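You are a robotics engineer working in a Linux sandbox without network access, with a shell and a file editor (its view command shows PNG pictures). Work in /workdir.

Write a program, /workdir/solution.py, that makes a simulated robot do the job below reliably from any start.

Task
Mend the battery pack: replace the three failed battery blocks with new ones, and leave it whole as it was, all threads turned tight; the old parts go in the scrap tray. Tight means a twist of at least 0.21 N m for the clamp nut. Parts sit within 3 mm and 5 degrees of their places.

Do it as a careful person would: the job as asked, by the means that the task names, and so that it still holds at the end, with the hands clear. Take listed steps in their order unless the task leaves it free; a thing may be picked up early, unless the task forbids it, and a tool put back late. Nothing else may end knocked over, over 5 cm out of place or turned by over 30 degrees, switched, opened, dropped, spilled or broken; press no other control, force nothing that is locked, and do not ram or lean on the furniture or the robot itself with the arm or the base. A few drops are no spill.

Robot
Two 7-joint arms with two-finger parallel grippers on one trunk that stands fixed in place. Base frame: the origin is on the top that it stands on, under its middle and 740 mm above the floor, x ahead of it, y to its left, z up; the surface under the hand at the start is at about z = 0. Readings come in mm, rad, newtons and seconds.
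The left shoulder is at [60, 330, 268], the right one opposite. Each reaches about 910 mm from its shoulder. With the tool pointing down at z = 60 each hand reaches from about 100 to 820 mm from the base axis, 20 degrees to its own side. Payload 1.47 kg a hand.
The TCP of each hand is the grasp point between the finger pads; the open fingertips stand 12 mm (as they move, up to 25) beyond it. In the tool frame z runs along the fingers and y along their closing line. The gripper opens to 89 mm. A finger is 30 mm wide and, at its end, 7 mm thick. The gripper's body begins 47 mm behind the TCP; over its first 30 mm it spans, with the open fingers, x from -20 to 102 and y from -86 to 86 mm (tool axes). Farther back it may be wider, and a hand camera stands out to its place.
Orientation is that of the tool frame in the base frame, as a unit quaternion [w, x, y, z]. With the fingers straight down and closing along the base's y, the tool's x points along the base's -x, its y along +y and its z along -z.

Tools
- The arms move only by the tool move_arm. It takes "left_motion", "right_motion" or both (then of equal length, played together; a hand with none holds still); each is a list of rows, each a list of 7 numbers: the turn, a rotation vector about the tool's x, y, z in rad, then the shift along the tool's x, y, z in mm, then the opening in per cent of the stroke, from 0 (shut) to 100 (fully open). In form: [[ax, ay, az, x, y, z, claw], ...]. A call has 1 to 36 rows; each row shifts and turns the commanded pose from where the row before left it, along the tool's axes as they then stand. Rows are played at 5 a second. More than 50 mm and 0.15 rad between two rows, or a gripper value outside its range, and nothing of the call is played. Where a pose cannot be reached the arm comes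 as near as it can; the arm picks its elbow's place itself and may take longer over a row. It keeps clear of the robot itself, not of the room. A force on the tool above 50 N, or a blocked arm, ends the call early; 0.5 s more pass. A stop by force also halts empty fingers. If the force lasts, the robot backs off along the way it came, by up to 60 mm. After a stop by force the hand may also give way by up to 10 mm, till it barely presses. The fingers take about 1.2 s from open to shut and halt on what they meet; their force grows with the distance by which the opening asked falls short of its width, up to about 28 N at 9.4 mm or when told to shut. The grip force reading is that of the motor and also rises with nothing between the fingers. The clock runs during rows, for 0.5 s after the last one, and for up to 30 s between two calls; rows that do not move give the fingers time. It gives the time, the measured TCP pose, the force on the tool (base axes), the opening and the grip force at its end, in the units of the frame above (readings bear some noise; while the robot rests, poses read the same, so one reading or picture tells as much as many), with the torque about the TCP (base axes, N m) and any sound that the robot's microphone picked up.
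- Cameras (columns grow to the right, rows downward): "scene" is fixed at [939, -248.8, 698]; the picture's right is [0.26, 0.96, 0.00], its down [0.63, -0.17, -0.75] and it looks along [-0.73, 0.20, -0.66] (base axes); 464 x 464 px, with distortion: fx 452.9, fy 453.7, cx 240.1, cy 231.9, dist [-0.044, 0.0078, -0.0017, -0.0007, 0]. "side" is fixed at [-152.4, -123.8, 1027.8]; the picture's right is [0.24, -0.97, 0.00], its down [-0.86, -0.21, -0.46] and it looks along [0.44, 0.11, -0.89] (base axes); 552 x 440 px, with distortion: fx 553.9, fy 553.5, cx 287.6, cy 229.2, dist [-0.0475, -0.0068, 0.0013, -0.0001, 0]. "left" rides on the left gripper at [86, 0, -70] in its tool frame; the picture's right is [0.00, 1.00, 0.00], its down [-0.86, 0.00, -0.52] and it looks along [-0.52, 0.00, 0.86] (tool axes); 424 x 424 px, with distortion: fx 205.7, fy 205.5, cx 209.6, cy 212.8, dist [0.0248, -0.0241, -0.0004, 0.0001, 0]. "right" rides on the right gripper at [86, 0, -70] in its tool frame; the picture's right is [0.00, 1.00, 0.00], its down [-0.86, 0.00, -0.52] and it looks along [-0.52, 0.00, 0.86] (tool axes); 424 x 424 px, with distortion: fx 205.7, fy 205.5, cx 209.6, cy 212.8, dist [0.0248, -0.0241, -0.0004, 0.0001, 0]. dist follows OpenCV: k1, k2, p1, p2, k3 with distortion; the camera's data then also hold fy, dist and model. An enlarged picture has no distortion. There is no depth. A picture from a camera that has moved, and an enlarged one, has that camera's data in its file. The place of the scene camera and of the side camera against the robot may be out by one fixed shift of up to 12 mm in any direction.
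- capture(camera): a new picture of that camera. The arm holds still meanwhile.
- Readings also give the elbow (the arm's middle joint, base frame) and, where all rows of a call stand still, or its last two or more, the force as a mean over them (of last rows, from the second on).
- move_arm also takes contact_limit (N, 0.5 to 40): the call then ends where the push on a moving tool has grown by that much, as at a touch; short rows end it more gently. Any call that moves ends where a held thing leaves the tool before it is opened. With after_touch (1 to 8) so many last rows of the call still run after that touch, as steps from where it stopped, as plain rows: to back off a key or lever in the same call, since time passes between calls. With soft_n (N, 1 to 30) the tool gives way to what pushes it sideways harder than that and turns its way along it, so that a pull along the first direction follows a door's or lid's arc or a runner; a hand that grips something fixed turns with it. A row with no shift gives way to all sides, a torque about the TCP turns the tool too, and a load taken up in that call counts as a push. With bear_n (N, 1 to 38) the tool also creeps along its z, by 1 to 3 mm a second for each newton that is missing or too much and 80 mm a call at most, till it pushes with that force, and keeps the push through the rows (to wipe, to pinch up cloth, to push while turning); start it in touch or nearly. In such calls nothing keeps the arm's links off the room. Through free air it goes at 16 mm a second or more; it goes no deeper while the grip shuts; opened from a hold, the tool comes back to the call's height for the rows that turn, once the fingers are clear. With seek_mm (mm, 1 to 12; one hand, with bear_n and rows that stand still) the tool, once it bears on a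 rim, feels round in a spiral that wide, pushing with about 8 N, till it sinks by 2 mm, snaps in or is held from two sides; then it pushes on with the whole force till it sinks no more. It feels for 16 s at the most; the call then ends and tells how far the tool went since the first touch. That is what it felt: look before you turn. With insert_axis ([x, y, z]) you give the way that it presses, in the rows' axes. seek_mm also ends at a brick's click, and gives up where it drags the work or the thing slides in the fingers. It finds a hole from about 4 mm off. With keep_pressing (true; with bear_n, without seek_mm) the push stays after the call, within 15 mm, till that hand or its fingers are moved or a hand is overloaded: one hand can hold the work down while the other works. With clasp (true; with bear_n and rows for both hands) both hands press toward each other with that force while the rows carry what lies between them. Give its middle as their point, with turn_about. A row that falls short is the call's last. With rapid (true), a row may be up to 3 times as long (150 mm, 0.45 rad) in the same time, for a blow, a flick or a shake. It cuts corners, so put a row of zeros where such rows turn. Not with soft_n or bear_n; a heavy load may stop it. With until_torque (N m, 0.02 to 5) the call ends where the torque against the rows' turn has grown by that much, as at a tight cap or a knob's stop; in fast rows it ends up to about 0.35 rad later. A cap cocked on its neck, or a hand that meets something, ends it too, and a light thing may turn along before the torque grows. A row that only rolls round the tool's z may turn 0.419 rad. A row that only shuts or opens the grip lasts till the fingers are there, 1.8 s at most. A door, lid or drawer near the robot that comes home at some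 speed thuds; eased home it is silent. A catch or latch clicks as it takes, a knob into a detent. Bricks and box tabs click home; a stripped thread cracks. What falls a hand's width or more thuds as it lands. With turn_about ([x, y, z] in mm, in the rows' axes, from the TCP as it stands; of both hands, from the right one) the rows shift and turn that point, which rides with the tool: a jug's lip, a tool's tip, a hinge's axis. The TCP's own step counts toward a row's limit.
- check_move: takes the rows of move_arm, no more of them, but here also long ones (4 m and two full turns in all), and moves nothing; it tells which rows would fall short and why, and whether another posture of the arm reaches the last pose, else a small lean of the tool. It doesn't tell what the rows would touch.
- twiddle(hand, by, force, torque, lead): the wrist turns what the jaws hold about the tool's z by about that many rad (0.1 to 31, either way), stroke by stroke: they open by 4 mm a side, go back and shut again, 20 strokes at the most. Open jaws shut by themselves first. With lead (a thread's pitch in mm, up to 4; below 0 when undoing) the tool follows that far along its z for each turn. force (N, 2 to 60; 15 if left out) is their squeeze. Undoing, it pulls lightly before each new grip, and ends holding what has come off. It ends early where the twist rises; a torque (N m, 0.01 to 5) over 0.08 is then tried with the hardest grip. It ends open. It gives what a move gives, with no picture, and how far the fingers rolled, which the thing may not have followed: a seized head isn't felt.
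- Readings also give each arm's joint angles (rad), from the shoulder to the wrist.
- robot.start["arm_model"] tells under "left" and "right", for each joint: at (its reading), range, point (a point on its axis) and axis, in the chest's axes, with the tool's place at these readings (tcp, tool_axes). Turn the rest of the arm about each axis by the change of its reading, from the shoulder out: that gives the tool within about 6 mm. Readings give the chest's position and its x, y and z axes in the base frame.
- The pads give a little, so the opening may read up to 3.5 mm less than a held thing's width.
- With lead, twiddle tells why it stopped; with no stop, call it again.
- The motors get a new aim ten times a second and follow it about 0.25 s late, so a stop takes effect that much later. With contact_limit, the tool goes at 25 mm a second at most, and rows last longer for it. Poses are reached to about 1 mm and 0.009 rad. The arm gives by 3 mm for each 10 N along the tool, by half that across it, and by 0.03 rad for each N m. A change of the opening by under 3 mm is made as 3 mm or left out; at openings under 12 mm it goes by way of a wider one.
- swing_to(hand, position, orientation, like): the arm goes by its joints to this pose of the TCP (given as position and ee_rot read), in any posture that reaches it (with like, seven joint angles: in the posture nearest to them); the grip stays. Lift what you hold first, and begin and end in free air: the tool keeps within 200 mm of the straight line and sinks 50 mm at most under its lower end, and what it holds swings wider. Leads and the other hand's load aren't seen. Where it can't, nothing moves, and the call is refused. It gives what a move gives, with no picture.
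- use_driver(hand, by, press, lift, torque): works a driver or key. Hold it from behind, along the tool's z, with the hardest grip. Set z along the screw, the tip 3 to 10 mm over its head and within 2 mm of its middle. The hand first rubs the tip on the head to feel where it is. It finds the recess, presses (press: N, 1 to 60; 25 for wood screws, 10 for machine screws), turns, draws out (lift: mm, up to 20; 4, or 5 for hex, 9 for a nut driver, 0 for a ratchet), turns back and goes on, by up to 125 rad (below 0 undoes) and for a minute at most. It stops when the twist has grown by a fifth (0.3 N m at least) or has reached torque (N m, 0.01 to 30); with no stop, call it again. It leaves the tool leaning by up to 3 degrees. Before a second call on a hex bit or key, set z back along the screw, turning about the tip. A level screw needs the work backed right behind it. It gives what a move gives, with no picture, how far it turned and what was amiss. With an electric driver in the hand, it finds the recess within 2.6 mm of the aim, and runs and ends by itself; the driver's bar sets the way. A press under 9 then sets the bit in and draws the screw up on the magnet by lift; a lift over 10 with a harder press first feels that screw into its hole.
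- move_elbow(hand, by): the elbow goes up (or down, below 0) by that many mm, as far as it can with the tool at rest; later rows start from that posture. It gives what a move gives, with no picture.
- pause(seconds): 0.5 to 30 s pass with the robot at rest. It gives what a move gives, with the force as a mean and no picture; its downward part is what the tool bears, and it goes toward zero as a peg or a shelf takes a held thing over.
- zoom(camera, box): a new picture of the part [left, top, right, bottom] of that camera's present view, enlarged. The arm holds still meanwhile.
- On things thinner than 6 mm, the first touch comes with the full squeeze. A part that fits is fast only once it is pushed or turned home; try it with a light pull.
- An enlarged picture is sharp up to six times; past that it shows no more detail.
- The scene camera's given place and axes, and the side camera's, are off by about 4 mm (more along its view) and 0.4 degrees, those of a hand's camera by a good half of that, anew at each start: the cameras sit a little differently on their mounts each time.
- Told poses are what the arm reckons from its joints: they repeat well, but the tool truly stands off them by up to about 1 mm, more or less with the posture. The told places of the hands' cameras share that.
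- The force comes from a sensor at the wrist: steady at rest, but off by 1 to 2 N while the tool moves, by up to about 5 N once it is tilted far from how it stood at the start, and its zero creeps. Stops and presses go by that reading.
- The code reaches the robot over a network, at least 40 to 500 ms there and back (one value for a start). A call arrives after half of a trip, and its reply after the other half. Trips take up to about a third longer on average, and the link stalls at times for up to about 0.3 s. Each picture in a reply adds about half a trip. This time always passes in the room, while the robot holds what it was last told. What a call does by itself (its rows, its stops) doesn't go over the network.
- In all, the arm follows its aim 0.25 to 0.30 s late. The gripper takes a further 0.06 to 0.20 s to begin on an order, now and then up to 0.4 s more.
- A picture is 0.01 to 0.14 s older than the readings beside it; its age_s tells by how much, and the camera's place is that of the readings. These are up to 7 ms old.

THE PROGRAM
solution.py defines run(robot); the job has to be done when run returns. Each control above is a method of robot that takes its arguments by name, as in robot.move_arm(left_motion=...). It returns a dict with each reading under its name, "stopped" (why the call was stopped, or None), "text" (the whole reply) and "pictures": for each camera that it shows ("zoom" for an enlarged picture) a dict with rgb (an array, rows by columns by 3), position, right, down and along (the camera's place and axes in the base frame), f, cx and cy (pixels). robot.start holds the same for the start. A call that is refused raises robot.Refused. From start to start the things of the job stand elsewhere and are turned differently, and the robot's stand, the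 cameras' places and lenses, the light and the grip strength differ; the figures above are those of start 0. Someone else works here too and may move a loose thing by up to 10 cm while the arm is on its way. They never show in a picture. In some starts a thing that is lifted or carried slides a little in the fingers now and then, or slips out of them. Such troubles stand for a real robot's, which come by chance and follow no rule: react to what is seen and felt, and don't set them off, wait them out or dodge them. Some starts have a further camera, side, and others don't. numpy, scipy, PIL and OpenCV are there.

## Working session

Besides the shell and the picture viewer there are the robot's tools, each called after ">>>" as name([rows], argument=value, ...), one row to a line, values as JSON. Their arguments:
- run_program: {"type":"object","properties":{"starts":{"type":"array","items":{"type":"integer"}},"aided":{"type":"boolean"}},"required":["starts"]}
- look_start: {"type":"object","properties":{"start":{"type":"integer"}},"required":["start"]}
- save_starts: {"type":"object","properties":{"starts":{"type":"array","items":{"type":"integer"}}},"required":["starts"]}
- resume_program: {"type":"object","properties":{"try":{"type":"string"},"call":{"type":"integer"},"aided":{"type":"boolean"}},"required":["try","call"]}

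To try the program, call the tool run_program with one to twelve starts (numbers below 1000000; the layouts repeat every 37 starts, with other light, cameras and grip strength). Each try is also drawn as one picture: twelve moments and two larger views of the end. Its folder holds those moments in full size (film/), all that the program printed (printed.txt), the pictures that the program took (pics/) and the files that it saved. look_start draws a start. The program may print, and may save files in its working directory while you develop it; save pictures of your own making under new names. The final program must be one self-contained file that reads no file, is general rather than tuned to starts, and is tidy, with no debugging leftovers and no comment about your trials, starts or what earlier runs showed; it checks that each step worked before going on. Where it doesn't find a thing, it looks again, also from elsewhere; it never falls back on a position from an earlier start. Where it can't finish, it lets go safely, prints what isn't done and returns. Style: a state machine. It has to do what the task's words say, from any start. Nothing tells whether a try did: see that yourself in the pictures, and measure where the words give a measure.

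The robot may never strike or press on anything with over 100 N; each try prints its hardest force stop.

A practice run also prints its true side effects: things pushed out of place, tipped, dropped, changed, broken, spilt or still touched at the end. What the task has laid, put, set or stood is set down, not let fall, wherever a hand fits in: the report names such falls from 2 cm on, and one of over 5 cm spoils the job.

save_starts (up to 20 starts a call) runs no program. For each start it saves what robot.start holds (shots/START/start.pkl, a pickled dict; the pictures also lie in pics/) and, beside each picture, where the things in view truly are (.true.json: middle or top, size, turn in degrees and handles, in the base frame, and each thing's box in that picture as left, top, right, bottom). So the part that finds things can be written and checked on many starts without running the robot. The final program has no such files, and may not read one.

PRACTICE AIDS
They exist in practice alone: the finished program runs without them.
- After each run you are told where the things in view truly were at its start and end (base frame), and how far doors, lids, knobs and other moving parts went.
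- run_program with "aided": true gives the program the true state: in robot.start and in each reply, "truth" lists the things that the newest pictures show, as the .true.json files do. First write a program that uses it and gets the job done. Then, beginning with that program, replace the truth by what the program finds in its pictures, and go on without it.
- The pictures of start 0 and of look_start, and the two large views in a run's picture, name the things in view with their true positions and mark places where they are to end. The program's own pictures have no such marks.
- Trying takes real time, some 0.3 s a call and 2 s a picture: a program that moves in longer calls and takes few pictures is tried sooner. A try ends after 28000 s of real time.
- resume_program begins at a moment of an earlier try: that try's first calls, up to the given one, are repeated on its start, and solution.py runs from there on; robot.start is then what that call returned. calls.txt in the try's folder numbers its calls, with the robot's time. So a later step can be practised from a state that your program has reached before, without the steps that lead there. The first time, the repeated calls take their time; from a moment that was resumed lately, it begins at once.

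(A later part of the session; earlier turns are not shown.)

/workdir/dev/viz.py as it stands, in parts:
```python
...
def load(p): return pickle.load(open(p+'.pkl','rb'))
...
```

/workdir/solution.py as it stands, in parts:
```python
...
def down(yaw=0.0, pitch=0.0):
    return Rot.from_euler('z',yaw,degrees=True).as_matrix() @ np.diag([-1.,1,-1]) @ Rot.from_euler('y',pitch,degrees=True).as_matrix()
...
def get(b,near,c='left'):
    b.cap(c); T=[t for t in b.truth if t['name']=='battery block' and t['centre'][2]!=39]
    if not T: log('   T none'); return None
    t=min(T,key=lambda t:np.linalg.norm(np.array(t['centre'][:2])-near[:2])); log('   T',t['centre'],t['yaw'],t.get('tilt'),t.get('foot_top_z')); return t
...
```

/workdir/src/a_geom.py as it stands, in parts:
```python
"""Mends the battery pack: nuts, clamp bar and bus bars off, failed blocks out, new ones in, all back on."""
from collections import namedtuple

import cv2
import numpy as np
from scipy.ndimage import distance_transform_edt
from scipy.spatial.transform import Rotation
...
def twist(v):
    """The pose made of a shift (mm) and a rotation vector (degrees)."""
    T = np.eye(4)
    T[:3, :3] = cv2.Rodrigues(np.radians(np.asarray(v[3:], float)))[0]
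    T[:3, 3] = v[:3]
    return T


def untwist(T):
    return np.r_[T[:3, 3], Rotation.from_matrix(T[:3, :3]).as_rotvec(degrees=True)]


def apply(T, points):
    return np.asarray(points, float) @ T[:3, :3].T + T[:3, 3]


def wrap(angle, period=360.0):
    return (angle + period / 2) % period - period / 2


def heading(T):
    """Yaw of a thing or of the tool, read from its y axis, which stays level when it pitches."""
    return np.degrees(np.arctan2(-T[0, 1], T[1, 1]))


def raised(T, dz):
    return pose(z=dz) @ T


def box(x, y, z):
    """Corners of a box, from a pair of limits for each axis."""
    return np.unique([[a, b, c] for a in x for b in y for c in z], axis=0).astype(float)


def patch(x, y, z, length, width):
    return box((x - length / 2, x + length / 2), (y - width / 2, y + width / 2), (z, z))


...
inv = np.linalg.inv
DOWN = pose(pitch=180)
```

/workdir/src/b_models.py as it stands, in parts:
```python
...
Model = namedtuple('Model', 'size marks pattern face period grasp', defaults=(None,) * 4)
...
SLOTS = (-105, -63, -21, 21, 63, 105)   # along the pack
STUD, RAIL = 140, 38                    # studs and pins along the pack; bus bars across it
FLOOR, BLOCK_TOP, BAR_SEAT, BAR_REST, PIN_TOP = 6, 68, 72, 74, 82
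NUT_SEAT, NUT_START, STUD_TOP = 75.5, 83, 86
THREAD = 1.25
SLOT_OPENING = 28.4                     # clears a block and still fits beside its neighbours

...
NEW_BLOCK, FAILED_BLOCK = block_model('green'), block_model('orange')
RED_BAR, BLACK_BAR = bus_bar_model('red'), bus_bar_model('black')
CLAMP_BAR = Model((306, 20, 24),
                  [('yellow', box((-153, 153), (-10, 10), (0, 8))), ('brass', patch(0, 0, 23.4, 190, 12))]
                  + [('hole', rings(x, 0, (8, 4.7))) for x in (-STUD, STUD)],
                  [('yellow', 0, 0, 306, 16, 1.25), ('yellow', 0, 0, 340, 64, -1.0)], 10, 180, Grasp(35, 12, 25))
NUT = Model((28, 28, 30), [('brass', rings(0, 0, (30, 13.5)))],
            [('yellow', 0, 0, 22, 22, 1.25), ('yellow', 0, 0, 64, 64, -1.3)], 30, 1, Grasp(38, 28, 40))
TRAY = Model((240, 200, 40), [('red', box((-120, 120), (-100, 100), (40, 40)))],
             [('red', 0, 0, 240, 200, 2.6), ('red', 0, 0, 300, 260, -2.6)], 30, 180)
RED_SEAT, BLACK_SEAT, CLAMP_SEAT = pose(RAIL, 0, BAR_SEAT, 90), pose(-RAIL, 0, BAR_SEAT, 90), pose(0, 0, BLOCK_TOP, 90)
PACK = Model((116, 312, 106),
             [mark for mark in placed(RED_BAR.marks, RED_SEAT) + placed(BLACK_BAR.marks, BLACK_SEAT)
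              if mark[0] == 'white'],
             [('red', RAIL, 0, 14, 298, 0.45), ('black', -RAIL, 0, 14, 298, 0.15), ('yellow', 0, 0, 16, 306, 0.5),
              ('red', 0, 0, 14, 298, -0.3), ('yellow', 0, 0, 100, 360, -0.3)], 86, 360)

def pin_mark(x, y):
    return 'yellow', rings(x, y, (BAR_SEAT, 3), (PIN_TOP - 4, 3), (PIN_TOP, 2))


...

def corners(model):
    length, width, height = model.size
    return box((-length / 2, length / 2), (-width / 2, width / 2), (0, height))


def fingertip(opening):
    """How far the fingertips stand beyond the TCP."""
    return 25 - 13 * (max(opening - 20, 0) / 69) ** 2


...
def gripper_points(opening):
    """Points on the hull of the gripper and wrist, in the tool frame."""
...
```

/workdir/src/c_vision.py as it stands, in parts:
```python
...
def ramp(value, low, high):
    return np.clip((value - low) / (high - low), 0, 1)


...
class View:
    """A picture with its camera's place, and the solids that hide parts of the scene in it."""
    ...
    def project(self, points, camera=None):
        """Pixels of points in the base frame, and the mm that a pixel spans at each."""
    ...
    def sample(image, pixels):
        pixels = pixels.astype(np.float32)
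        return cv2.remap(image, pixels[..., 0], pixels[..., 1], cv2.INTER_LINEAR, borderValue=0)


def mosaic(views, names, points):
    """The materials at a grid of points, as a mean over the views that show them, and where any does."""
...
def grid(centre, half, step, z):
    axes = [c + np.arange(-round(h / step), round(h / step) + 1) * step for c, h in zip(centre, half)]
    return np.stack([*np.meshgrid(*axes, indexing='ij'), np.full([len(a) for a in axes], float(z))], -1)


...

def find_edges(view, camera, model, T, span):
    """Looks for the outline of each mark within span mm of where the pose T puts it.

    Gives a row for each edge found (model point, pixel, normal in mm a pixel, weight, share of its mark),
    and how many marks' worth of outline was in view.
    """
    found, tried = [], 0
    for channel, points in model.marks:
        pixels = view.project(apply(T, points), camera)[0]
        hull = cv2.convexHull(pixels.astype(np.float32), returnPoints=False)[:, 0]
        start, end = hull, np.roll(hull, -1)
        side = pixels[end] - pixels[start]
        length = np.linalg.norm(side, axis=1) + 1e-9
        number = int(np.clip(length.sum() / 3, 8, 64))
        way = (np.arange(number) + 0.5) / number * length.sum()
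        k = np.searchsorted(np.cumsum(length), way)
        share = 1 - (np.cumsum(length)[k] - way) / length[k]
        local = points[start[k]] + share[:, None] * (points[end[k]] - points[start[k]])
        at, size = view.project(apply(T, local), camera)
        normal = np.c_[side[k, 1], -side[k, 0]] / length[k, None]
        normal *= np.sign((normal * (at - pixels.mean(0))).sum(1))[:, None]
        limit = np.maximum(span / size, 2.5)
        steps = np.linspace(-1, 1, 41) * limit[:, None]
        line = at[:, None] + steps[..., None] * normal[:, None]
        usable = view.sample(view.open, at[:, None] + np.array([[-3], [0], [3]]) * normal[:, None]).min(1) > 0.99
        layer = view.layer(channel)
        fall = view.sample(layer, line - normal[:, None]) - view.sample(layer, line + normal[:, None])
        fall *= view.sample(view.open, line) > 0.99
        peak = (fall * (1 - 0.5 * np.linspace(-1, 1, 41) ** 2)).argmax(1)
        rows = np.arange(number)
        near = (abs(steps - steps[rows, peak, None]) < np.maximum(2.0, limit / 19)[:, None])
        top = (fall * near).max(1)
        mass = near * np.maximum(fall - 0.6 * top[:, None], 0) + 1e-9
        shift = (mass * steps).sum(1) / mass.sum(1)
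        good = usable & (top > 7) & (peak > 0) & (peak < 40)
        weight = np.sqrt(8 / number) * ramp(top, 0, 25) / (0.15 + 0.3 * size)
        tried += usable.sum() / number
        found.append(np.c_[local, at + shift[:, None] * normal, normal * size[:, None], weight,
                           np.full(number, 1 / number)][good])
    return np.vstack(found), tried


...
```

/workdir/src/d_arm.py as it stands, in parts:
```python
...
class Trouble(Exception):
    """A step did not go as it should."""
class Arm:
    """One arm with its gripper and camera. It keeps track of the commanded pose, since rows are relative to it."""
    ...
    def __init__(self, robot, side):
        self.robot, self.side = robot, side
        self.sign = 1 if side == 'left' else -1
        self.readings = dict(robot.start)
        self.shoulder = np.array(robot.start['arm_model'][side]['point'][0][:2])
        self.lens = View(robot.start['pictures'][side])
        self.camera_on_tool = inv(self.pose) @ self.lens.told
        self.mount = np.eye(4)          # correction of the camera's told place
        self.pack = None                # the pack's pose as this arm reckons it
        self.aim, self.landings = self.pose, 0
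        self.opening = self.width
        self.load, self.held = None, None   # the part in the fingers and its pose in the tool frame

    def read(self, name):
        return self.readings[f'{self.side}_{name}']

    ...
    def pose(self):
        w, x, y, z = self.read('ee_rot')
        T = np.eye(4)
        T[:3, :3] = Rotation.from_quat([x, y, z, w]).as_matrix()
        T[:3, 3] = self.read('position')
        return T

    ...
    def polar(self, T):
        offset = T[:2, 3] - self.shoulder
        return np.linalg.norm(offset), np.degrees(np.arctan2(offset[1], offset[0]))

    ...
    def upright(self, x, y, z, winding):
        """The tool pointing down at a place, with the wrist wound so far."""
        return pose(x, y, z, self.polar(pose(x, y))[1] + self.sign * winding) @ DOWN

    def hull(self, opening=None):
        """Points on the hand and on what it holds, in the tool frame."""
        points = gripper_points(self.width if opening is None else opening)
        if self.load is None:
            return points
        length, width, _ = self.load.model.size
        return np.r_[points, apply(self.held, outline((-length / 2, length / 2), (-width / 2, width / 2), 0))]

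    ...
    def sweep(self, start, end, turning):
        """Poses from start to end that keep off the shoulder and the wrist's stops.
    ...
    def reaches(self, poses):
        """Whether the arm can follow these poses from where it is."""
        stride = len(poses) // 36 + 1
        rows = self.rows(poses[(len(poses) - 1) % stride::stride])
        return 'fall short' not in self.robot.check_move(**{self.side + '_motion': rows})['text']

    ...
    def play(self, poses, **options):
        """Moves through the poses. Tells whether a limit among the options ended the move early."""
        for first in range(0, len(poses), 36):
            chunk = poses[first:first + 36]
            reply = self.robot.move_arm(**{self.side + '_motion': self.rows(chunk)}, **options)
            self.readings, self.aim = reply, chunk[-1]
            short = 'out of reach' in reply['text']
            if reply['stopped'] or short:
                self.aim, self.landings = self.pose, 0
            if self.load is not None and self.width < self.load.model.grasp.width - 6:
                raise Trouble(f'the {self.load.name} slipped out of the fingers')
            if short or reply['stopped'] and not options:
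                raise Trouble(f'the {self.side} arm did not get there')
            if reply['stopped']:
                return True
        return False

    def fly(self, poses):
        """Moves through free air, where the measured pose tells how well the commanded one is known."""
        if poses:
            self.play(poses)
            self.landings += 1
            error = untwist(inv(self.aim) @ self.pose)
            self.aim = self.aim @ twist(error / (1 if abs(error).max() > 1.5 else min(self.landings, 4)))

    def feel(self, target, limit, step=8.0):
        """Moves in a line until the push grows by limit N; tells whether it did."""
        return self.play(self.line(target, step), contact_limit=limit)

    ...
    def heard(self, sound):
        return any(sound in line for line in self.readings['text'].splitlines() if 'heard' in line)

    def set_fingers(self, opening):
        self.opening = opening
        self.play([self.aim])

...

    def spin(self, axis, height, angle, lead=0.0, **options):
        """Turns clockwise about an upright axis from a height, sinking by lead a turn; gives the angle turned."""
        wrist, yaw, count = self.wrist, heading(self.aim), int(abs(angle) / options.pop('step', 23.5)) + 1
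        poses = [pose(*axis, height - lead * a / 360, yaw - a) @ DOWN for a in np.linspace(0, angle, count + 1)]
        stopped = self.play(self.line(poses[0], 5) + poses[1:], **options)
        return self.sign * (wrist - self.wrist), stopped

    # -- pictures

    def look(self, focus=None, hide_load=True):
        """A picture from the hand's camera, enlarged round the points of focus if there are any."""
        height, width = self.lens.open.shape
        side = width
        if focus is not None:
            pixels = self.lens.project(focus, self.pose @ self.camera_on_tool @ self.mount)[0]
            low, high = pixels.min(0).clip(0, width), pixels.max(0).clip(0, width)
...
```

View /workdir/tmp/m.png

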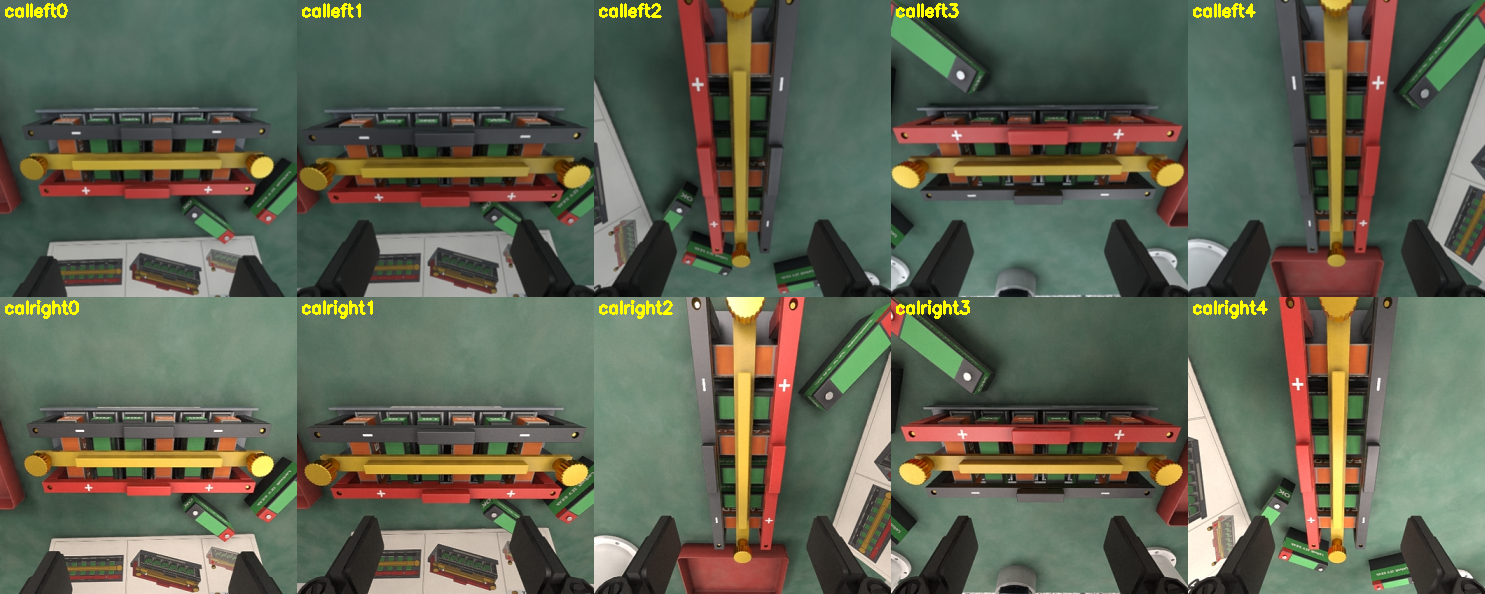

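```bash
cd /workdir; head -12 runs/008_start0/calls.txt | cut -c1-150; tail -3 runs/008_start0/calls.txt | cut -c1-150; ls runs/008_start0/pics | head -5; df -h . | tail -1
python - <<'E'
import re
p='src/a_geom.py'; s=open(p).read()
s=s.replace("from collections import namedtuple\n","from collections import namedtuple\nfrom enum import Enum, auto\nfrom itertools import product\n").replace("import distance_transform_edt","import distance_transform_edt, minimum_filter1d")
s=s.replace('''def box(x, y, z):''','''def levelled(T, z):
    return pose(T[0, 3], T[1, 3], z, heading(T))


def box(x, y, z):''')
open(p,'w').write(s)

p='src/b_models.py'; s=open(p).read()
s=s.replace("TRAY = Model((240, 200, 40), [('red', box((-120, 120), (-100, 100), (40, 40)))],","TRAY = Model((240, 200, 40), [('red', box((-120, 120), (-100, 100), (0, 40)))],")
s=s.replace("PACK = Model((116, 312, 106),","PACK = Model((130, 336, STUD_TOP),")
a=s.index("def pin_mark"); b=s.index("def corners")
s=s[:a]+s[b:]
open(p,'w').write(s)

p='src/c_vision.py'; s=open(p).read()
a=s.index("def find_edges")
s=s[:a]+'''def find_edges(view, camera, model, T, span):
    """Looks for the outline of each mark within span mm of where the pose T puts it.

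    Gives a row for each point of it in view: the model's point, the pixel found, the normal in mm a pixel,
    the weight (0 where no edge shows) and the point's share of its mark.
    """
    found = []
    for channel, points in model.marks:
        pixels = view.project(apply(T, points), camera)[0]
        start = cv2.convexHull(pixels.astype(np.float32), returnPoints=False)[:, 0]
        end = np.roll(start, -1)
        side = pixels[end] - pixels[start]
        length = np.linalg.norm(side, axis=1) + 1e-9
        number = int(np.clip(length.sum() / 3, 8, 80))
        due = np.sqrt(np.linalg.norm(points[end] - points[start], axis=1))   # short sides get more than their share
        way = (np.arange(number) + 0.5) / number * due.sum()
        k = np.searchsorted(np.cumsum(due), way)
        share = 1 - (np.cumsum(due)[k] - way) / due[k]
        local = points[start[k]] + share[:, None] * (points[end[k]] - points[start[k]])
        at, size = view.project(apply(T, local), camera)
        normal = np.c_[side[k, 1], -side[k, 0]] / length[k, None]
        normal *= np.sign((normal * (at - pixels.mean(0))).sum(1))[:, None]
        limit = np.maximum(span / size, 2.5)
        steps = np.linspace(-1, 1, 41) * limit[:, None]
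        line = at[:, None] + steps[..., None] * normal[:, None]
        usable = view.sample(view.open, at[:, None] + np.array([[-3], [0], [3]]) * normal[:, None]).min(1) > 0.99
        layer = view.layer(channel)
        fall = view.sample(layer, line - normal[:, None]) - view.sample(layer, line + normal[:, None])
        fall *= view.sample(view.open, line) > 0.99
        peak = (fall * (1 - 0.5 * np.linspace(-1, 1, 41) ** 2)).argmax(1)
        near = abs(steps - steps[np.arange(number), peak, None]) < np.maximum(2.0, limit / 19)[:, None]
        top = (fall * near).max(1)
        mass = near * np.maximum(fall - 0.6 * top[:, None], 0) + 1e-9
        shift = (mass * steps).sum(1) / mass.sum(1)
        good = (top > 7) & (peak > 0) & (peak < 40)
        weight = good * np.sqrt(8 / number) * ramp(top, 0, 25) / (0.15 + 0.3 * size)
        found.append(np.c_[local, at + shift[:, None] * normal, normal * size[:, None], weight,
                           np.full(number, 1 / number)][usable])
    return np.vstack(found)


def fit(views, model, T, spread, spans=(6, 3, 1.5, 1), mount_spread=()):
    """Fits a pose to the outlines in the views; spread is how far each of its six freedoms may be off.

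    With mount_spread the error in the camera's mount is fitted too. Gives the pose, the mount's correction and
    a quality: the share of the outline that was found where they put it, in the direction where it is least.
    """
    spread = np.r_[spread, mount_spread]
    x, unit = np.zeros(len(spread)), np.eye(len(spread))

    def unpack(x):
        values = np.r_[x * spread, np.zeros(6)]
        return T @ twist(values[:6]), twist(values[6:12])

    def misses(x):
        thing, mount = unpack(x)
        pixels = np.vstack([view.project(apply(thing, e[:, :3]), view.camera @ mount)[0]
                            for view, e in zip(views, edges)])
        return ((pixels - every[:, 3:5]) * every[:, 5:7]).sum(1)

    for span in spans:
        thing, mount = unpack(x)
        edges = [find_edges(view, view.camera @ mount, model, thing, span) for view in views]
        every = np.vstack(edges)
        miss = misses(x)
        slope = np.stack([(misses(x + 0.01 * e) - miss) / 0.01 for e in unit], 1)
        step = np.zeros(len(x))
        for soft in np.geomspace(span, span / 4, 10):
            weight = every[:, 7] ** 2 / (1 + ((miss + slope @ step) / soft) ** 2) ** 2
            step = -np.linalg.solve(slope.T * weight @ slope + unit, slope.T * weight @ miss + x)
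        x = x + step
    size = np.linalg.norm(every[:, 5:7], axis=1)
    normal = every[:, 5:7] / size[:, None]
    agree = (every[:, 7] > 0) & (abs(misses(x)) < 0.5 + 0.6 * size)
    shown, found = (normal.T * weight @ normal for weight in (every[:, 8], every[:, 8] * agree))
    return (*unpack(x), np.linalg.eigvals(np.linalg.solve(shown + 0.03 * np.eye(2), found)).real.min())
'''
open(p,'w').write(s)

p='src/d_arm.py'; s=open(p).read()
a=s.index("    def spin("); b=s.index("    # -- pictures")
s=s[:a]+'''    def spin(self, start, axis, angle, lead=0.0, step=23.5, **options):
        """Turns clockwise from a pose about an upright axis, sinking by lead a turn.

        Gives the angle turned, and whether a limit ended the turn.
        """
        wrist, pivot = self.wrist, pose(*axis)
        poses = [pivot @ pose(z=-lead * a / 360, yaw=-a) @ inv(pivot) @ start
                 for a in np.linspace(0, angle, int(abs(angle) / step) + 2)]
        stopped = self.play(self.line(start, 5) + poses[1:], **options)
        return self.sign * (wrist - self.wrist), stopped

'''+s[b:]
s=s.replace('''                raise Trouble(f'the {self.load.name} slipped out of the fingers')
''','''                part, self.load = self.load, None
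                part.place = 'unknown'
                raise Trouble(f'the {part.name} slipped out of the fingers')
''')
s=s.replace('''    def hull(self, opening=None):
        """Points on the hand and on what it holds, in the tool frame."""
        points = gripper_points(self.width if opening is None else opening)
''','''    def hull(self):
        """Points on the hand and on what it holds, in the tool frame."""
        points = gripper_points(max(self.width, self.opening))
''')
s=s.replace('''        self.pack = None                # the pack's pose as this arm reckons it
''','''        self.pack = None                # the pack's pose as this arm reckons it
        self.parked = False
''')
s=s.replace("self.readings, self.aim = reply, chunk[-1]","self.readings, self.aim, self.parked = reply, chunk[-1], False")
open(p,'w').write(s)
E
cat > src/e_bench.py <<'E'


# ---------------------------------------------------------------- the bench

class Part:
    """A thing on the bench. Its place is 'pack', 'table', 'tray', 'hand' or 'unknown'."""

    def __init__(self, name, model, home=None):
        self.name, self.model = name, model
        self.home = home                    # where it belongs, in the pack's frame
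        self.place, self.pose = 'unknown', None
        self.arm, self.seat = None, None    # the arm that took it off the pack, and where it sat for that arm
        self.fast = True                    # snapped home or turned tight

    def gap(self, points):
        """How far points lie outside its box; below 0 inside."""
        half = np.array(self.model.size) / 2
        beyond = abs(apply(inv(self.pose), points) - (0, 0, half[2])) - half
        beyond[..., 2] = np.where(points[..., 2] < self.pose[2, 3] + half[2], -half[2], beyond[..., 2])
        return np.linalg.norm(np.maximum(beyond, 0), axis=-1) + np.minimum(beyond.max(-1), 0)


class Bench:
    """What stands on the table, for keeping clear of it and for finding room."""

    CELL = 5.0

    def __init__(self, parts, arms):
        self.parts = parts
        self.columns = [((0, 0), 58)] + [(arm.shoulder, 66) for arm in arms]    # the robot's post and shoulders
        self.floor = grid((350, 0), (350, 650), self.CELL, 0)
        self.bare = np.zeros(self.floor.shape[:2])          # distance to anything that is not table top
        self.front = np.full(self.floor.shape[1], 2000.0)   # the leaflet's foot, for each y

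    def chart(self, views, pack):
        maps, _ = mosaic(views, ('table', 'white'), self.floor)
        x, y = self.floor[..., 0], self.floor[..., 1]
        self.bare = self.CELL * distance_transform_edt(np.pad(cv2.blur(maps['table'], (3, 3)) > 0.5, 1))[1:-1, 1:-1]
        paper = cv2.morphologyEx(np.uint8(maps['white'] > 0.5), cv2.MORPH_OPEN, np.ones((3, 7))) > 0
        paper &= (x > pack.pose[0, 3] + 75) & (abs(y) < 560)
        self.front = minimum_filter1d(np.where(paper, x, 2000.0).min(0), 11)

    def gap(self, points, *skip):
        """How far each point is from everything but the parts and places to skip."""
        x, y, z = np.moveaxis(points, -1, 0)
        gaps = [np.maximum(np.interp(y, self.floor[0, :, 1], self.front) + 0.4 * z - x, z - 280)]
        gaps += [np.hypot(x - at[0], y - at[1]) - radius for at, radius in self.columns]
        gaps += [part.gap(points) for part in self.parts
                 if part not in skip and part.place not in (*skip, 'hand', 'unknown')]
        return np.min(gaps, 0)

    def free_spots(self, arm):
        """Poses on the bare table for what the arm holds: roomy, in easy reach and near the hand, best first."""
        length, width, _ = arm.load.model.size
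        room = np.float32(np.minimum(self.bare, self.gap(self.floor)))
        radius = np.linalg.norm(self.floor[..., :2] - arm.shoulder, axis=-1)
        cost = np.linalg.norm(self.floor[..., :2] - arm.aim[:2, 3], axis=-1) / 15 + abs(radius - 400) / 15
        offsets = grid((0, 0), (length / 2 + 10,) * 2, self.CELL, 0)
        spots = []
        for yaw in range(0, 360, 30):
            local = abs(offsets @ pose(yaw=yaw)[:3, :3])
            margin = cv2.erode(room, np.uint8((local[..., 0] <= length / 2) & (local[..., 1] <= width / 2)))
            usable = (margin > 15) & (radius > 235) & (radius < 600)
            spots += [(cost[i, j] - min(margin[i, j], 55), *self.floor[i, j], yaw)
                      for i, j in np.argwhere(usable[::3, ::3]) * 3]
        return (pose(*spot[1:]) for spot in sorted(spots))

    def hover(self, arm, T):
        """The lowest pose above T from which the hand can move sideways."""
        points = apply(T, arm.hull())
        for lift in np.arange(max(SAFE_HEIGHT - points[:, 2].min(), 0), 300, 4):
            if self.gap(points + (0, 0, lift)).min() > 12:
                return raised(T, lift)
        raise Trouble('there is no room for the hand')

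    def route(self, arm, target):
        """Poses to a target in free air: up as far as needed, across, and down."""
        hull, ends = arm.hull(), (arm.aim, target)
        lowest = max(max(T[2, 3], SAFE_HEIGHT + T[2, 3] - apply(T, hull)[:, 2].min()) for T in ends)
        for height, turning in product(np.arange(lowest, lowest + 330, 20), ((0, 1), (0, 0.4), (0.6, 1))):
            start, end = (raised(T, height - T[2, 3]) for T in ends)
            way = arm.sweep(start, end, turning)
            if all(self.gap(apply(T, hull)).min() > 8 for T in way):
                return arm.line(start) + way + arm.line(target, start=end)
        raise Trouble(f'there is no way for the {arm.side} arm')
E
cat > src/f_job.py <<'E'


# ---------------------------------------------------------------- handling

# How far each freedom of a pose may be off before a fit: x, y, z, roll, pitch, yaw.
ON_TABLE, IN_PACK, IN_HAND = (5, 5, 0.01, 0.01, 0.01, 4), (1, 1, 0.3, 0.01, 0.01, 0.5), (2, 0.4, 2, 0.1, 1.5, 0.3)
# Shifts along and across a part, and turns, that are tried in turn when it does not go in.
NUDGES = ((0, 0, 0), (0, 0, 0), (1.4, 0, 0), (-1.4, 0, 0), (0, 1.4, 0), (0, -1.4, 0), (0, 0, 0.5), (0, 0, -0.5),
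          (2, 2, 0), (-2, -2, 0), (2, -2, 0), (-2, 2, 0))
GOOD_FIT = 0.45


class Hands:
    """The skills that the steps of the job are made of. One arm works at a time; the other is parked."""

    def __init__(self, robot, parts):
        self.arms = [Arm(robot, side) for side in ('left', 'right')]
        self.arm = self.arms[0]
        self.bench = Bench(parts, self.arms)

    def travel(self, target):
        self.arm.fly(self.bench.route(self.arm, target))

    def approach(self, T):
        self.travel(self.bench.hover(self.arm, T))

    def rise(self):
        self.arm.play(self.arm.line(self.bench.hover(self.arm, self.arm.aim), 12))

    def park(self, arm):
        if not arm.parked:
            self.arm = arm
            self.travel(arm.upright(330, arm.sign * 500, 380, np.clip(arm.winding(arm.aim), 60, 300)))
            arm.parked = True

    def use(self, arm):
        self.park(self.arms[arm is self.arms[0]])
        self.arm = arm

    def nearest(self, T):
        return min(self.arms, key=lambda arm: arm.polar(T)[0])

    def can_go(self, T):
        """Whether the working arm gets to a pose, coming from above."""
        above = self.bench.hover(self.arm, T)
        return self.arm.reaches(self.bench.route(self.arm, above) + self.arm.line(T, 20, above))

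    # -- finding

    def find(self, views, parts, centre, half):
        """Places parts of one kind on the table, where the views show such a thing that is not yet known."""
        model, missing = parts[0].model, list(parts)
        for score, T in detect(views, model, centre, half, 2.5 if model.grasp else 4.0, count=len(parts) + 6):
            if missing and score > 0.6 and self.bench.gap(raised(T, 2)[:3, 3], *missing) > 0:
                part = missing.pop(0)
                part.place, part.pose = 'table', T
        return not missing

    def sight(self, part):
        """Looks at a part where it is thought to be and refines its pose; tells whether it is there."""
        view = self.arm.look(apply(part.pose, corners(part.model)))
        T, _, quality = fit([view], part.model, part.pose, IN_PACK if part.place == 'pack' else ON_TABLE)
        if quality > GOOD_FIT:
            part.pose = T
        return quality > GOOD_FIT

    def look_round(self, part):
        """Looks from higher up for a part that is no longer where it was."""
        arm, centre = self.arm, part.pose[:2, 3]
        self.rise()
        self.travel(levelled(arm.aim, 300) @ DOWN)
        if not self.find([arm.look()], [part], centre, (140, 140)):
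            part.place = 'unknown'
            raise Trouble(f'the {part.name} is not where it was')

    # -- taking

    def grasps(self, part, arms):
        """Ways to take a part, the best first, as (arm, tool pose in the part's frame, opening, whether it is plain)."""
        height, width, opening = part.model.grasp
        loose = part.place != 'pack'
        flips = range(0, 360, 30 if part.model is NUT else 180)
        shifts = (0, -0.2, 0.2) if loose and part.model is not NUT else (0,)
        leans = (0, -15, 15, -30, 30, -45, 45) if loose and height > 50 else (0,)
        openings = (opening, width + 5) if loose else (SLOT_OPENING if height > 50 else opening,)
        ways = []
        for arm, flip, shift, lean, gape in product(arms, flips, shifts, leans, openings):
            grip = pose(shift * part.model.size[0], 0, height, flip) @ DOWN @ pose(pitch=lean)
            tool = part.pose @ grip
            points, radius = apply(tool, gripper_points(gape)), arm.polar(tool)[0]
            skip = (part,) if loose else ('pack',)
            if not 20 < arm.winding(tool) < 335 or radius > 720 or points[:, 2].min() < 1:
                continue
            if self.bench.gap(points, *skip, 'table').min() < 3:
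                continue
            cost = (abs(radius - 400) / 30 + abs(arm.winding(tool) - arm.winding(arm.aim)) / 60 + (opening - gape) / 2
                    + 4 * max(10 - self.bench.gap(points, *skip).min(), 0) + 30 * bool(shift or lean) + abs(lean) / 3)
            ways.append((cost, arm, grip, gape, not (shift or lean)))
        return [way[1:] for way in sorted(ways, key=lambda way: way[0])]

    def close_in(self, part, grip):
        """Lowers the open fingers round a part, looking on the way; tells whether it stayed where it was."""
        arm, planned = self.arm, part.pose
        over = part.model.size[2] + 8 + fingertip(arm.opening) - part.model.grasp.height
        for lift in (None, over, 0):
            target = raised(part.pose @ grip, lift or 0)
            if lift is not None and arm.aim[2, 3] > target[2, 3] + 10:
                arm.fly(arm.line(raised(target, arm.aim[2, 3] - target[2, 3])))
                if arm.feel(target, 6) and arm.feel(target, 9):
                    self.look_round(part) if part.place != 'pack' else self.rise()
                    return False
            elif lift is not None:
                continue
            if not self.sight(part):
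                self.look_round(part)
                return False
            if np.linalg.norm((part.pose - planned)[:3, 3]) > 10:
                self.rise()
                return False
        return True

    def reach_for(self, part, arms, suits=lambda arm, grip: True):
        """Brings open fingers round a part, following it if it is moved.

        Gives the grip, and whether it is a plain one that suits what is to come.
        """
        for _ in range(5):
            ways = [(arm, grip, opening, plain and suits(arm, grip)) for arm, grip, opening, plain in self.grasps(part, arms)]
            for arm, grip, opening, good in ways[:40]:
                self.use(arm)
                arm.opening = opening
                if self.can_go(part.pose @ grip):
                    break
            else:
                raise Trouble(f'no hand gets to the {part.name}')
            self.approach(part.pose @ grip)
            if self.close_in(part, grip):
                return grip, good
        raise Trouble(f'the fingers do not get round the {part.name}')

    def grip(self, part):
        self.arm.set_fingers(0)
        if abs(self.arm.width - part.model.grasp.width) > 3.5:
            raise Trouble(f'the fingers did not close on the {part.name}')

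    def take_up(self, part):
        """Counts the part between the fingers as held. They centre it and square it up."""
        arm = self.arm
        held = inv(arm.pose) @ part.pose
        turn = wrap(heading(arm.pose) - heading(part.pose), 180)
        if part.model is not NEW_BLOCK:
            turn = heading(arm.pose) - heading(part.pose)
        arm.load, arm.held, part.place = part, pose(y=-held[1, 3]) @ held @ pose(yaw=turn), 'hand'

    def pick(self, part, arms, suits=lambda arm, grip: True):
        """Takes a part up. If it lies so that it cannot be held as needed, it is first moved to a better spot."""
        for _ in range(3):
            good = self.reach_for(part, arms, suits)[1]
            self.grip(part)
            self.take_up(part)
            self.rise()
            if good:
                return
            self.put_aside()
        raise Trouble(f'the {part.name} cannot be held as needed')

    def measure_load(self):
        """Sees how the load sits in the fingers, in which it may have slid."""
        arm = self.arm
        model, guess = arm.load.model, arm.pose @ arm.held
        view = arm.look(apply(guess, corners(model)), hide_load=False)
        fits = [fit([view], model, raised(guess, -drop), IN_HAND, (4, 2, 1, 1)) for drop in (0, 5, 10, 15)]
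        T, _, quality = max(fits, key=lambda result: result[2])
        if quality < GOOD_FIT:
            raise Trouble(f'the {arm.load.name} sits askew in the fingers')
        arm.held = inv(arm.pose) @ T

    # -- placing

    def lower(self, goal, slack):
        """Lowers the load until it bears; tells whether it came within slack mm of the goal's height."""
        arm, target = self.arm, goal @ inv(self.arm.held)
        arm.fly(arm.line(raised(target, arm.aim[2, 3] - target[2, 3])))
        for limit in (4, 8):
            arm.feel(raised(target, -5), limit)
            if (arm.pose @ arm.held)[2, 3] < goal[2, 3] + slack:
                return True
        return False

    def let_go(self, place, height, opening):
        arm, part = self.arm, self.arm.load
        arm.load, part.place, part.pose = None, place, levelled(arm.pose @ arm.held, height)
        arm.set_fingers(opening)

    def first_reachable(self, spots, *skip):
        arm, hull = self.arm, self.arm.hull()
        tools = ((spot, spot @ inv(arm.held)) for spot in spots)
        clear = ((spot, T) for spot, T in tools
                 if 25 < arm.winding(T) < 330 and self.bench.gap(apply(T, hull), *skip).min() > 10)
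        for _, (spot, T) in zip(range(30), clear):
            if self.can_go(T):
                return spot
        raise Trouble(f'there is no room for the {arm.load.name}')

    def set_down(self, spot, place):
        """Stands the load on a spot that the hand is over, and checks that it stays there."""
        part = self.arm.load
        if not self.lower(spot, 5):
            self.bench.bare[np.linalg.norm(self.bench.floor - spot[:3, 3], axis=-1) < 40] = 0
            raise Trouble(f'the {part.name} met something on its way down')
        self.let_go(place, spot[2, 3], part.model.grasp.opening)
        self.rise()
        if not self.sight(part):
            self.look_round(part)

    def put_aside(self):
        spot = self.first_reachable(self.bench.free_spots(self.arm))
        self.approach(spot @ inv(self.arm.held))
        self.set_down(spot, 'table')

    def insert(self, goal, slack, holds=lambda: True):
        """Brings the load down into its seat, trying round it while it does not go in."""
        for x, y, yaw in NUDGES:
            self.approach(goal @ inv(self.arm.held))
            self.measure_load()
            if self.lower(goal @ pose(x, y, 0, yaw), slack) and holds():
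                return
            self.rise()
        raise Trouble(f'the {self.arm.load.name} does not go into its place')

    # -- threads

    def stroke(self, nut, way, **options):
        """Takes a fresh grip on a nut and turns it clockwise (way 1) or back (way -1) as far as the wrist goes."""
        arm, axis = self.arm, nut.pose[:2, 3]
        if arm.opening < NUT.grasp.width:
            arm.set_fingers(NUT.grasp.width + 9)
        start = pose(*axis, nut.pose[2, 3] + NUT.grasp.height, heading(arm.aim)) @ DOWN
        arm.spin(start, axis, -way * max(arm.room(-way), 0))
        self.grip(nut)
        turned, stopped = arm.spin(arm.aim, axis, way * arm.room(way), THREAD, **options)
        nut.pose = raised(nut.pose, -turned * THREAD / 360)
        return turned, stopped

    def on_thread(self):
        """Tries the nut in the fingers with a light pull; if it comes off, it stays lifted."""
        arm, before = self.arm, self.arm.aim
        if not arm.feel(raised(before, 6), 5, 1.5):
            return False
        arm.play([before])
        return True


# ---------------------------------------------------------------- the job

class State(Enum):
    SURVEY = auto()
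    CALIBRATE = auto()
    UNDO_NUT = auto()
    LIFT_BAR = auto()
    READ_BLOCKS = auto()
    SCRAP_BLOCK = auto()
    FIT_BLOCK = auto()
    FIT_BAR = auto()
    PRESS_BAR = auto()
    START_NUT = auto()
    TIGHTEN_NUT = auto()
    RECOVER = auto()
    FINISH = auto()


class Job(Hands):
    """The state machine. Each state is a method of the same name; what comes next follows from where the parts are."""

    SETBACKS = 14
    TORQUE = 0.3
    VIEWPOINTS = ((240, 200, 36), (430, 330, 200), (400, 150, 120), (300, 480, 290))   # x, y to the own side, winding

    def __init__(self, robot):
        self.pack, self.tray = Part('pack', PACK), Part('scrap tray', TRAY)
        self.nuts = [Part('clamp nut', NUT, pose(0, y, NUT_SEAT)) for y in (-STUD, STUD)]
        self.clamp = Part('clamp bar', CLAMP_BAR, CLAMP_SEAT)
        self.bus_bars = [Part('red bus bar', RED_BAR, RED_SEAT), Part('black bus bar', BLACK_BAR, BLACK_SEAT)]
        self.spares = [Part('new block', NEW_BLOCK) for _ in range(3)]
        self.failed = []
        self.parts = [self.pack, self.tray, *self.spares, self.clamp, *self.bus_bars, *self.nuts]
        super().__init__(robot, self.parts)

    def empty_slots(self):
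        filled = [block.home for block in self.spares if block.place == 'pack']
        return [block.home for block in self.failed if not any(block.home is home for home in filled)]

    def to_do(self):
        """The states that are still to come, in their order, each with what it works on."""
        if any(part.place == 'unknown' for part in self.parts):
            yield State.SURVEY, None
        yield from ((State.CALIBRATE, arm) for arm in self.arms if arm.pack is None)
        if not self.failed or self.empty_slots():
            yield from ((State.UNDO_NUT, nut) for nut in self.nuts[::-1] if nut.place == 'pack')
            yield from ((State.LIFT_BAR, bar) for bar in (self.clamp, *self.bus_bars) if bar.place == 'pack')
        if not self.failed:
            yield State.READ_BLOCKS, None
        yield from ((State.SCRAP_BLOCK, block) for block in self.failed if block.place != 'tray')
        yield from ((State.FIT_BLOCK, home) for home in self.empty_slots())
        for bar in (*self.bus_bars, self.clamp):
            if bar.place != 'pack':
                yield State.FIT_BAR, bar
            if not bar.fast:
                yield State.PRESS_BAR, bar
        yield from ((State.START_NUT, nut) for nut in self.nuts if nut.place != 'pack')
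        yield from ((State.TIGHTEN_NUT, nut) for nut in self.nuts[::-1] if not nut.fast)

    def run(self, refused):
        state, subject, setbacks = State.SURVEY, None, 0
        while state is not State.FINISH:
            try:
                getattr(self, state.name.lower())(subject)
                state, subject = next(self.to_do(), (State.FINISH, None))
            except (Trouble, refused) as trouble:
                print(f'{state.name}: {trouble}')
                setbacks += 1
                state = State.RECOVER if setbacks <= self.SETBACKS else State.FINISH
        self.finish(refused)

    # -- looking

    def survey(self, _):
        """Looks over the table with both hands, from more and more sides, until every part is found."""
        views = []
        for x, y, winding in self.VIEWPOINTS:
            for self.arm in self.arms:
                self.arm.opening = Arm.STROKE
                self.travel(self.arm.upright(x, self.arm.sign * y, 380, winding))
                views.append(self.arm.look())
            if self.pack.place == 'unknown':
                if not self.find(views, [self.pack], (350, 0), (220, 330)):
                    continue
                for part in (self.pack, self.clamp, *self.bus_bars, *self.nuts):
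                    part.place, part.pose = 'pack', self.pack.pose @ (np.eye(4) if part.home is None else part.home)
                self.bench.chart(views, self.pack)
            for model in (TRAY, NEW_BLOCK, FAILED_BLOCK, CLAMP_BAR, RED_BAR, BLACK_BAR, NUT):
                missing = [part for part in self.parts if part.model is model and part.place == 'unknown']
                if missing:
                    self.find(views, missing, (340, 0), (320, 630))
            missing = [part.name for part in self.parts if part.place == 'unknown']
            if not missing:
                return
        raise Trouble('not everything is to be seen')

    def calibrate(self, arm):
        """Finds the pack and the camera's mount together, from the bus bars' signs seen with the wrist all round."""
        self.use(arm)
        arm.opening, arm.mount, views = Arm.STROKE, np.eye(4), []
        for along, height, winding in ((70, 270, 40), (-70, 210, 40), (0, 200, 130), (0, 200, 220), (0, 200, 310)):
            self.travel(arm.upright(*apply(self.pack.pose, (0, arm.sign * along, height)), winding))
            views.append(arm.look(apply(self.pack.pose, patch(0, 0, 84, 110, 210))))
        T = detect(views[:1], PACK, self.pack.pose[:2, 3], (24, 24), 3)[0][1]
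        T, rough, _ = fit(views[:1], PACK, T, (5, 5, 0.01, 0.01, 0.01, 2), (6, 3, 1.5), (3, 3, 6, 0.3, 0.3, 0.3))
        for view in views:
            view.camera = view.told @ rough
        T, fine, quality = fit(views, PACK, T, (5, 5, 0.01, 0.15, 0.15, 2), (8, 5, 3, 1.5, 1), (3, 3, 3, 0.3, 0.3, 0.3))
        if quality < 0.6:
            raise Trouble(f'the pack is not seen well by the {arm.side} camera')
        arm.mount, arm.pack = rough @ fine, levelled(T, 0)
        self.pack.pose = arm.pack
        for part in (self.clamp, *self.bus_bars, *self.nuts):
            part.pose = arm.pack @ part.home

    def read_blocks(self, _):
        """Tells the failed blocks by their orange labels."""
        arm, views = self.arm, []
        arm.opening = Arm.STROKE
        labels = np.array([grid((0, y), (20, 6), 2, BLOCK_TOP).reshape(-1, 3) for y in SLOTS])
        for winding in (40, 130, 220):
            self.travel(arm.upright(*arm.pack[:2, 3], 230, winding))
            views.append(arm.look())
            maps, _ = mosaic(views, ('orange', 'green'), apply(arm.pack, labels))
            lead = (maps['orange'] - maps['green']).mean(1)
            if (lead > 0).sum() == len(self.spares) and abs(lead).min() > 0.25:
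                for y in np.array(SLOTS)[lead > 0]:
                    block = Part('failed block', FAILED_BLOCK, pose(0, y, FLOOR))
                    block.place, block.pose = 'pack', arm.pack @ block.home
                    self.failed.append(block)
                self.parts += self.failed
                return
        raise Trouble('the failed blocks cannot be told')

    # -- taking apart

    def undo_nut(self, nut):
        arm = nut.arm = self.nearest(nut.pose)
        nut.fast = False
        nut.pose = levelled(arm.pack @ nut.home, nut.pose[2, 3])
        self.reach_for(nut, [arm])
        for _ in range(16):
            self.stroke(nut, -1)
            on_stud = arm.pose
            if nut.pose[2, 3] > NUT_START - 2 * THREAD and not self.on_thread():
                break
        else:
            raise Trouble('the clamp nut does not come off')
        nut.pose = raised(nut.pose, arm.pose[2, 3] - on_stud[2, 3])
        self.take_up(nut)
        self.measure_load()
        nut.seat = levelled(on_stud @ arm.held, NUT_START)
        self.rise()
        self.put_aside()

    def lift_bar(self, bar):
        arm = bar.arm = self.nearest(self.tray.pose)
        bar.pose = arm.pack @ bar.home
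        self.reach_for(bar, [arm])
        self.grip(bar)
        self.take_up(bar)
        self.measure_load()
        bar.seat, bar.fast = arm.pose @ arm.held, bar is self.clamp
        arm.play(arm.line(raised(arm.aim, 16), 4))
        self.rise()
        self.put_aside()

    def scrap_block(self, block):
        arm = self.nearest(self.tray.pose)
        if block.place == 'pack':
            block.pose = arm.pack @ block.home
        self.pick(block, [arm])
        for _ in range(4):
            before = self.tray.pose
            spots = [before @ pose(x, 0, 4, yaw) for x in (-66, 66, 0) for yaw in (-90, 90)]
            spot = self.first_reachable(spots, self.tray)
            self.approach(spot @ inv(arm.held))
            if not self.sight(self.tray):
                self.look_round(self.tray)
            if np.linalg.norm((self.tray.pose - before)[:3, 3]) < 10:
                self.measure_load()
                return self.set_down(spot, 'tray')
            for other in self.failed:
                if other.place == 'tray':
                    other.pose = self.tray.pose @ inv(before) @ other.pose
        raise Trouble('the scrap tray does not stay put')

    # -- putting together

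    def fit_block(self, home):
        def suits(arm, grip):
            tool = arm.pack @ home @ grip
            clear = self.bench.gap(apply(tool, gripper_points(SLOT_OPENING)), 'pack').min() > 8
            return clear and 20 < arm.winding(tool) < 335

        block = min((block for block in self.spares if block.place == 'table'),
                    key=lambda block: abs(self.nearest(block.pose).polar(block.pose)[0] - 400))
        self.pick(block, self.arms, suits)
        self.insert(self.arm.pack @ home, 3)
        self.let_go('pack', FLOOR, SLOT_OPENING)
        block.home = home
        self.rise()
        if not self.sight(block):
            raise Trouble('the new block does not stand right in the pack')

    def fit_bar(self, bar):
        self.pick(bar, [bar.arm])
        rest = 0 if bar is self.clamp else BAR_REST - BAR_SEAT
        self.insert(raised(bar.seat, rest), 2.2)
        self.let_go('pack', bar.home[2, 3] + rest, bar.model.grasp.opening)
        self.rise()

    def press_bar(self, bar):
        """Pushes on the handle with shut fingers until the bar snaps home, giving way to sideways forces."""
        arm = bar.arm
        self.use(arm)
        arm.set_fingers(0)
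        handle = levelled(bar.seat, BAR_SEAT + bar.model.size[2] + fingertip(0)) @ DOWN
        self.approach(handle)
        arm.rest()
        idle = arm.force
        arm.feel(raised(handle, -3), 4)
        touch, push = arm.aim, np.zeros(3)
        for _ in range(16):
            arm.play([pose(*push[:2] / 9, -3 if push[2] < 15 else -1.5) @ arm.aim] * 3)
            push = arm.force - idle
            bar.fast = arm.heard('snap')
            if bar.fast or push[2] > 40:
                break
        arm.play(arm.line(touch, 5))
        self.rise()
        if not bar.fast:
            raise Trouble(f'the {bar.name} did not snap home')
        bar.pose = levelled(bar.pose, BAR_SEAT)

    def start_nut(self, nut):
        """Sets a nut on its stud and runs it down, but not yet so far that it could tip the clamp bar."""
        def caught():
            arm.spin(raised(arm.aim, -1.2), (arm.pose @ arm.held)[:2, 3], arm.room(1), THREAD)
            return self.on_thread()

        arm = nut.arm
        self.pick(nut, [arm])
        self.insert(arm.upright(*nut.seat[:3, 3], 180 + arm.sign * Arm.WRIST) @ DOWN, 2, caught)
        height = (arm.pose @ arm.held)[2, 3]
        self.let_go('pack', height, NUT.grasp.width + 9)
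        nut.pose = levelled(nut.seat, height)
        while nut.pose[2, 3] > NUT_SEAT + 1.6 * THREAD:
            if self.stroke(nut, 1, until_torque=self.TORQUE / 2)[1]:
                break
        arm.set_fingers(NUT.grasp.opening)
        self.rise()

    def tighten_nut(self, nut):
        """Turns a nut until, with a fresh grip, it bears the full twist and hardly moves."""
        arm = nut.arm
        self.use(arm)
        arm.opening = NUT.grasp.opening
        tool = arm.upright(*nut.pose[:2, 3], nut.pose[2, 3] + NUT.grasp.height, 180 + arm.sign * Arm.WRIST)
        self.approach(tool)
        if arm.feel(tool, 6):
            raise Trouble('the fingers do not get round the clamp nut')
        stopped, total = False, 0
        for _ in range(10):
            turned, stopped = self.stroke(nut, 1, until_torque=self.TORQUE, step=3 if stopped else 12)
            total += turned
            if stopped and turned < 20:
                break
        else:
            raise Trouble('the clamp nut does not get tight')
        arm.set_fingers(NUT.grasp.opening)
        self.rise()
        nut.fast = True
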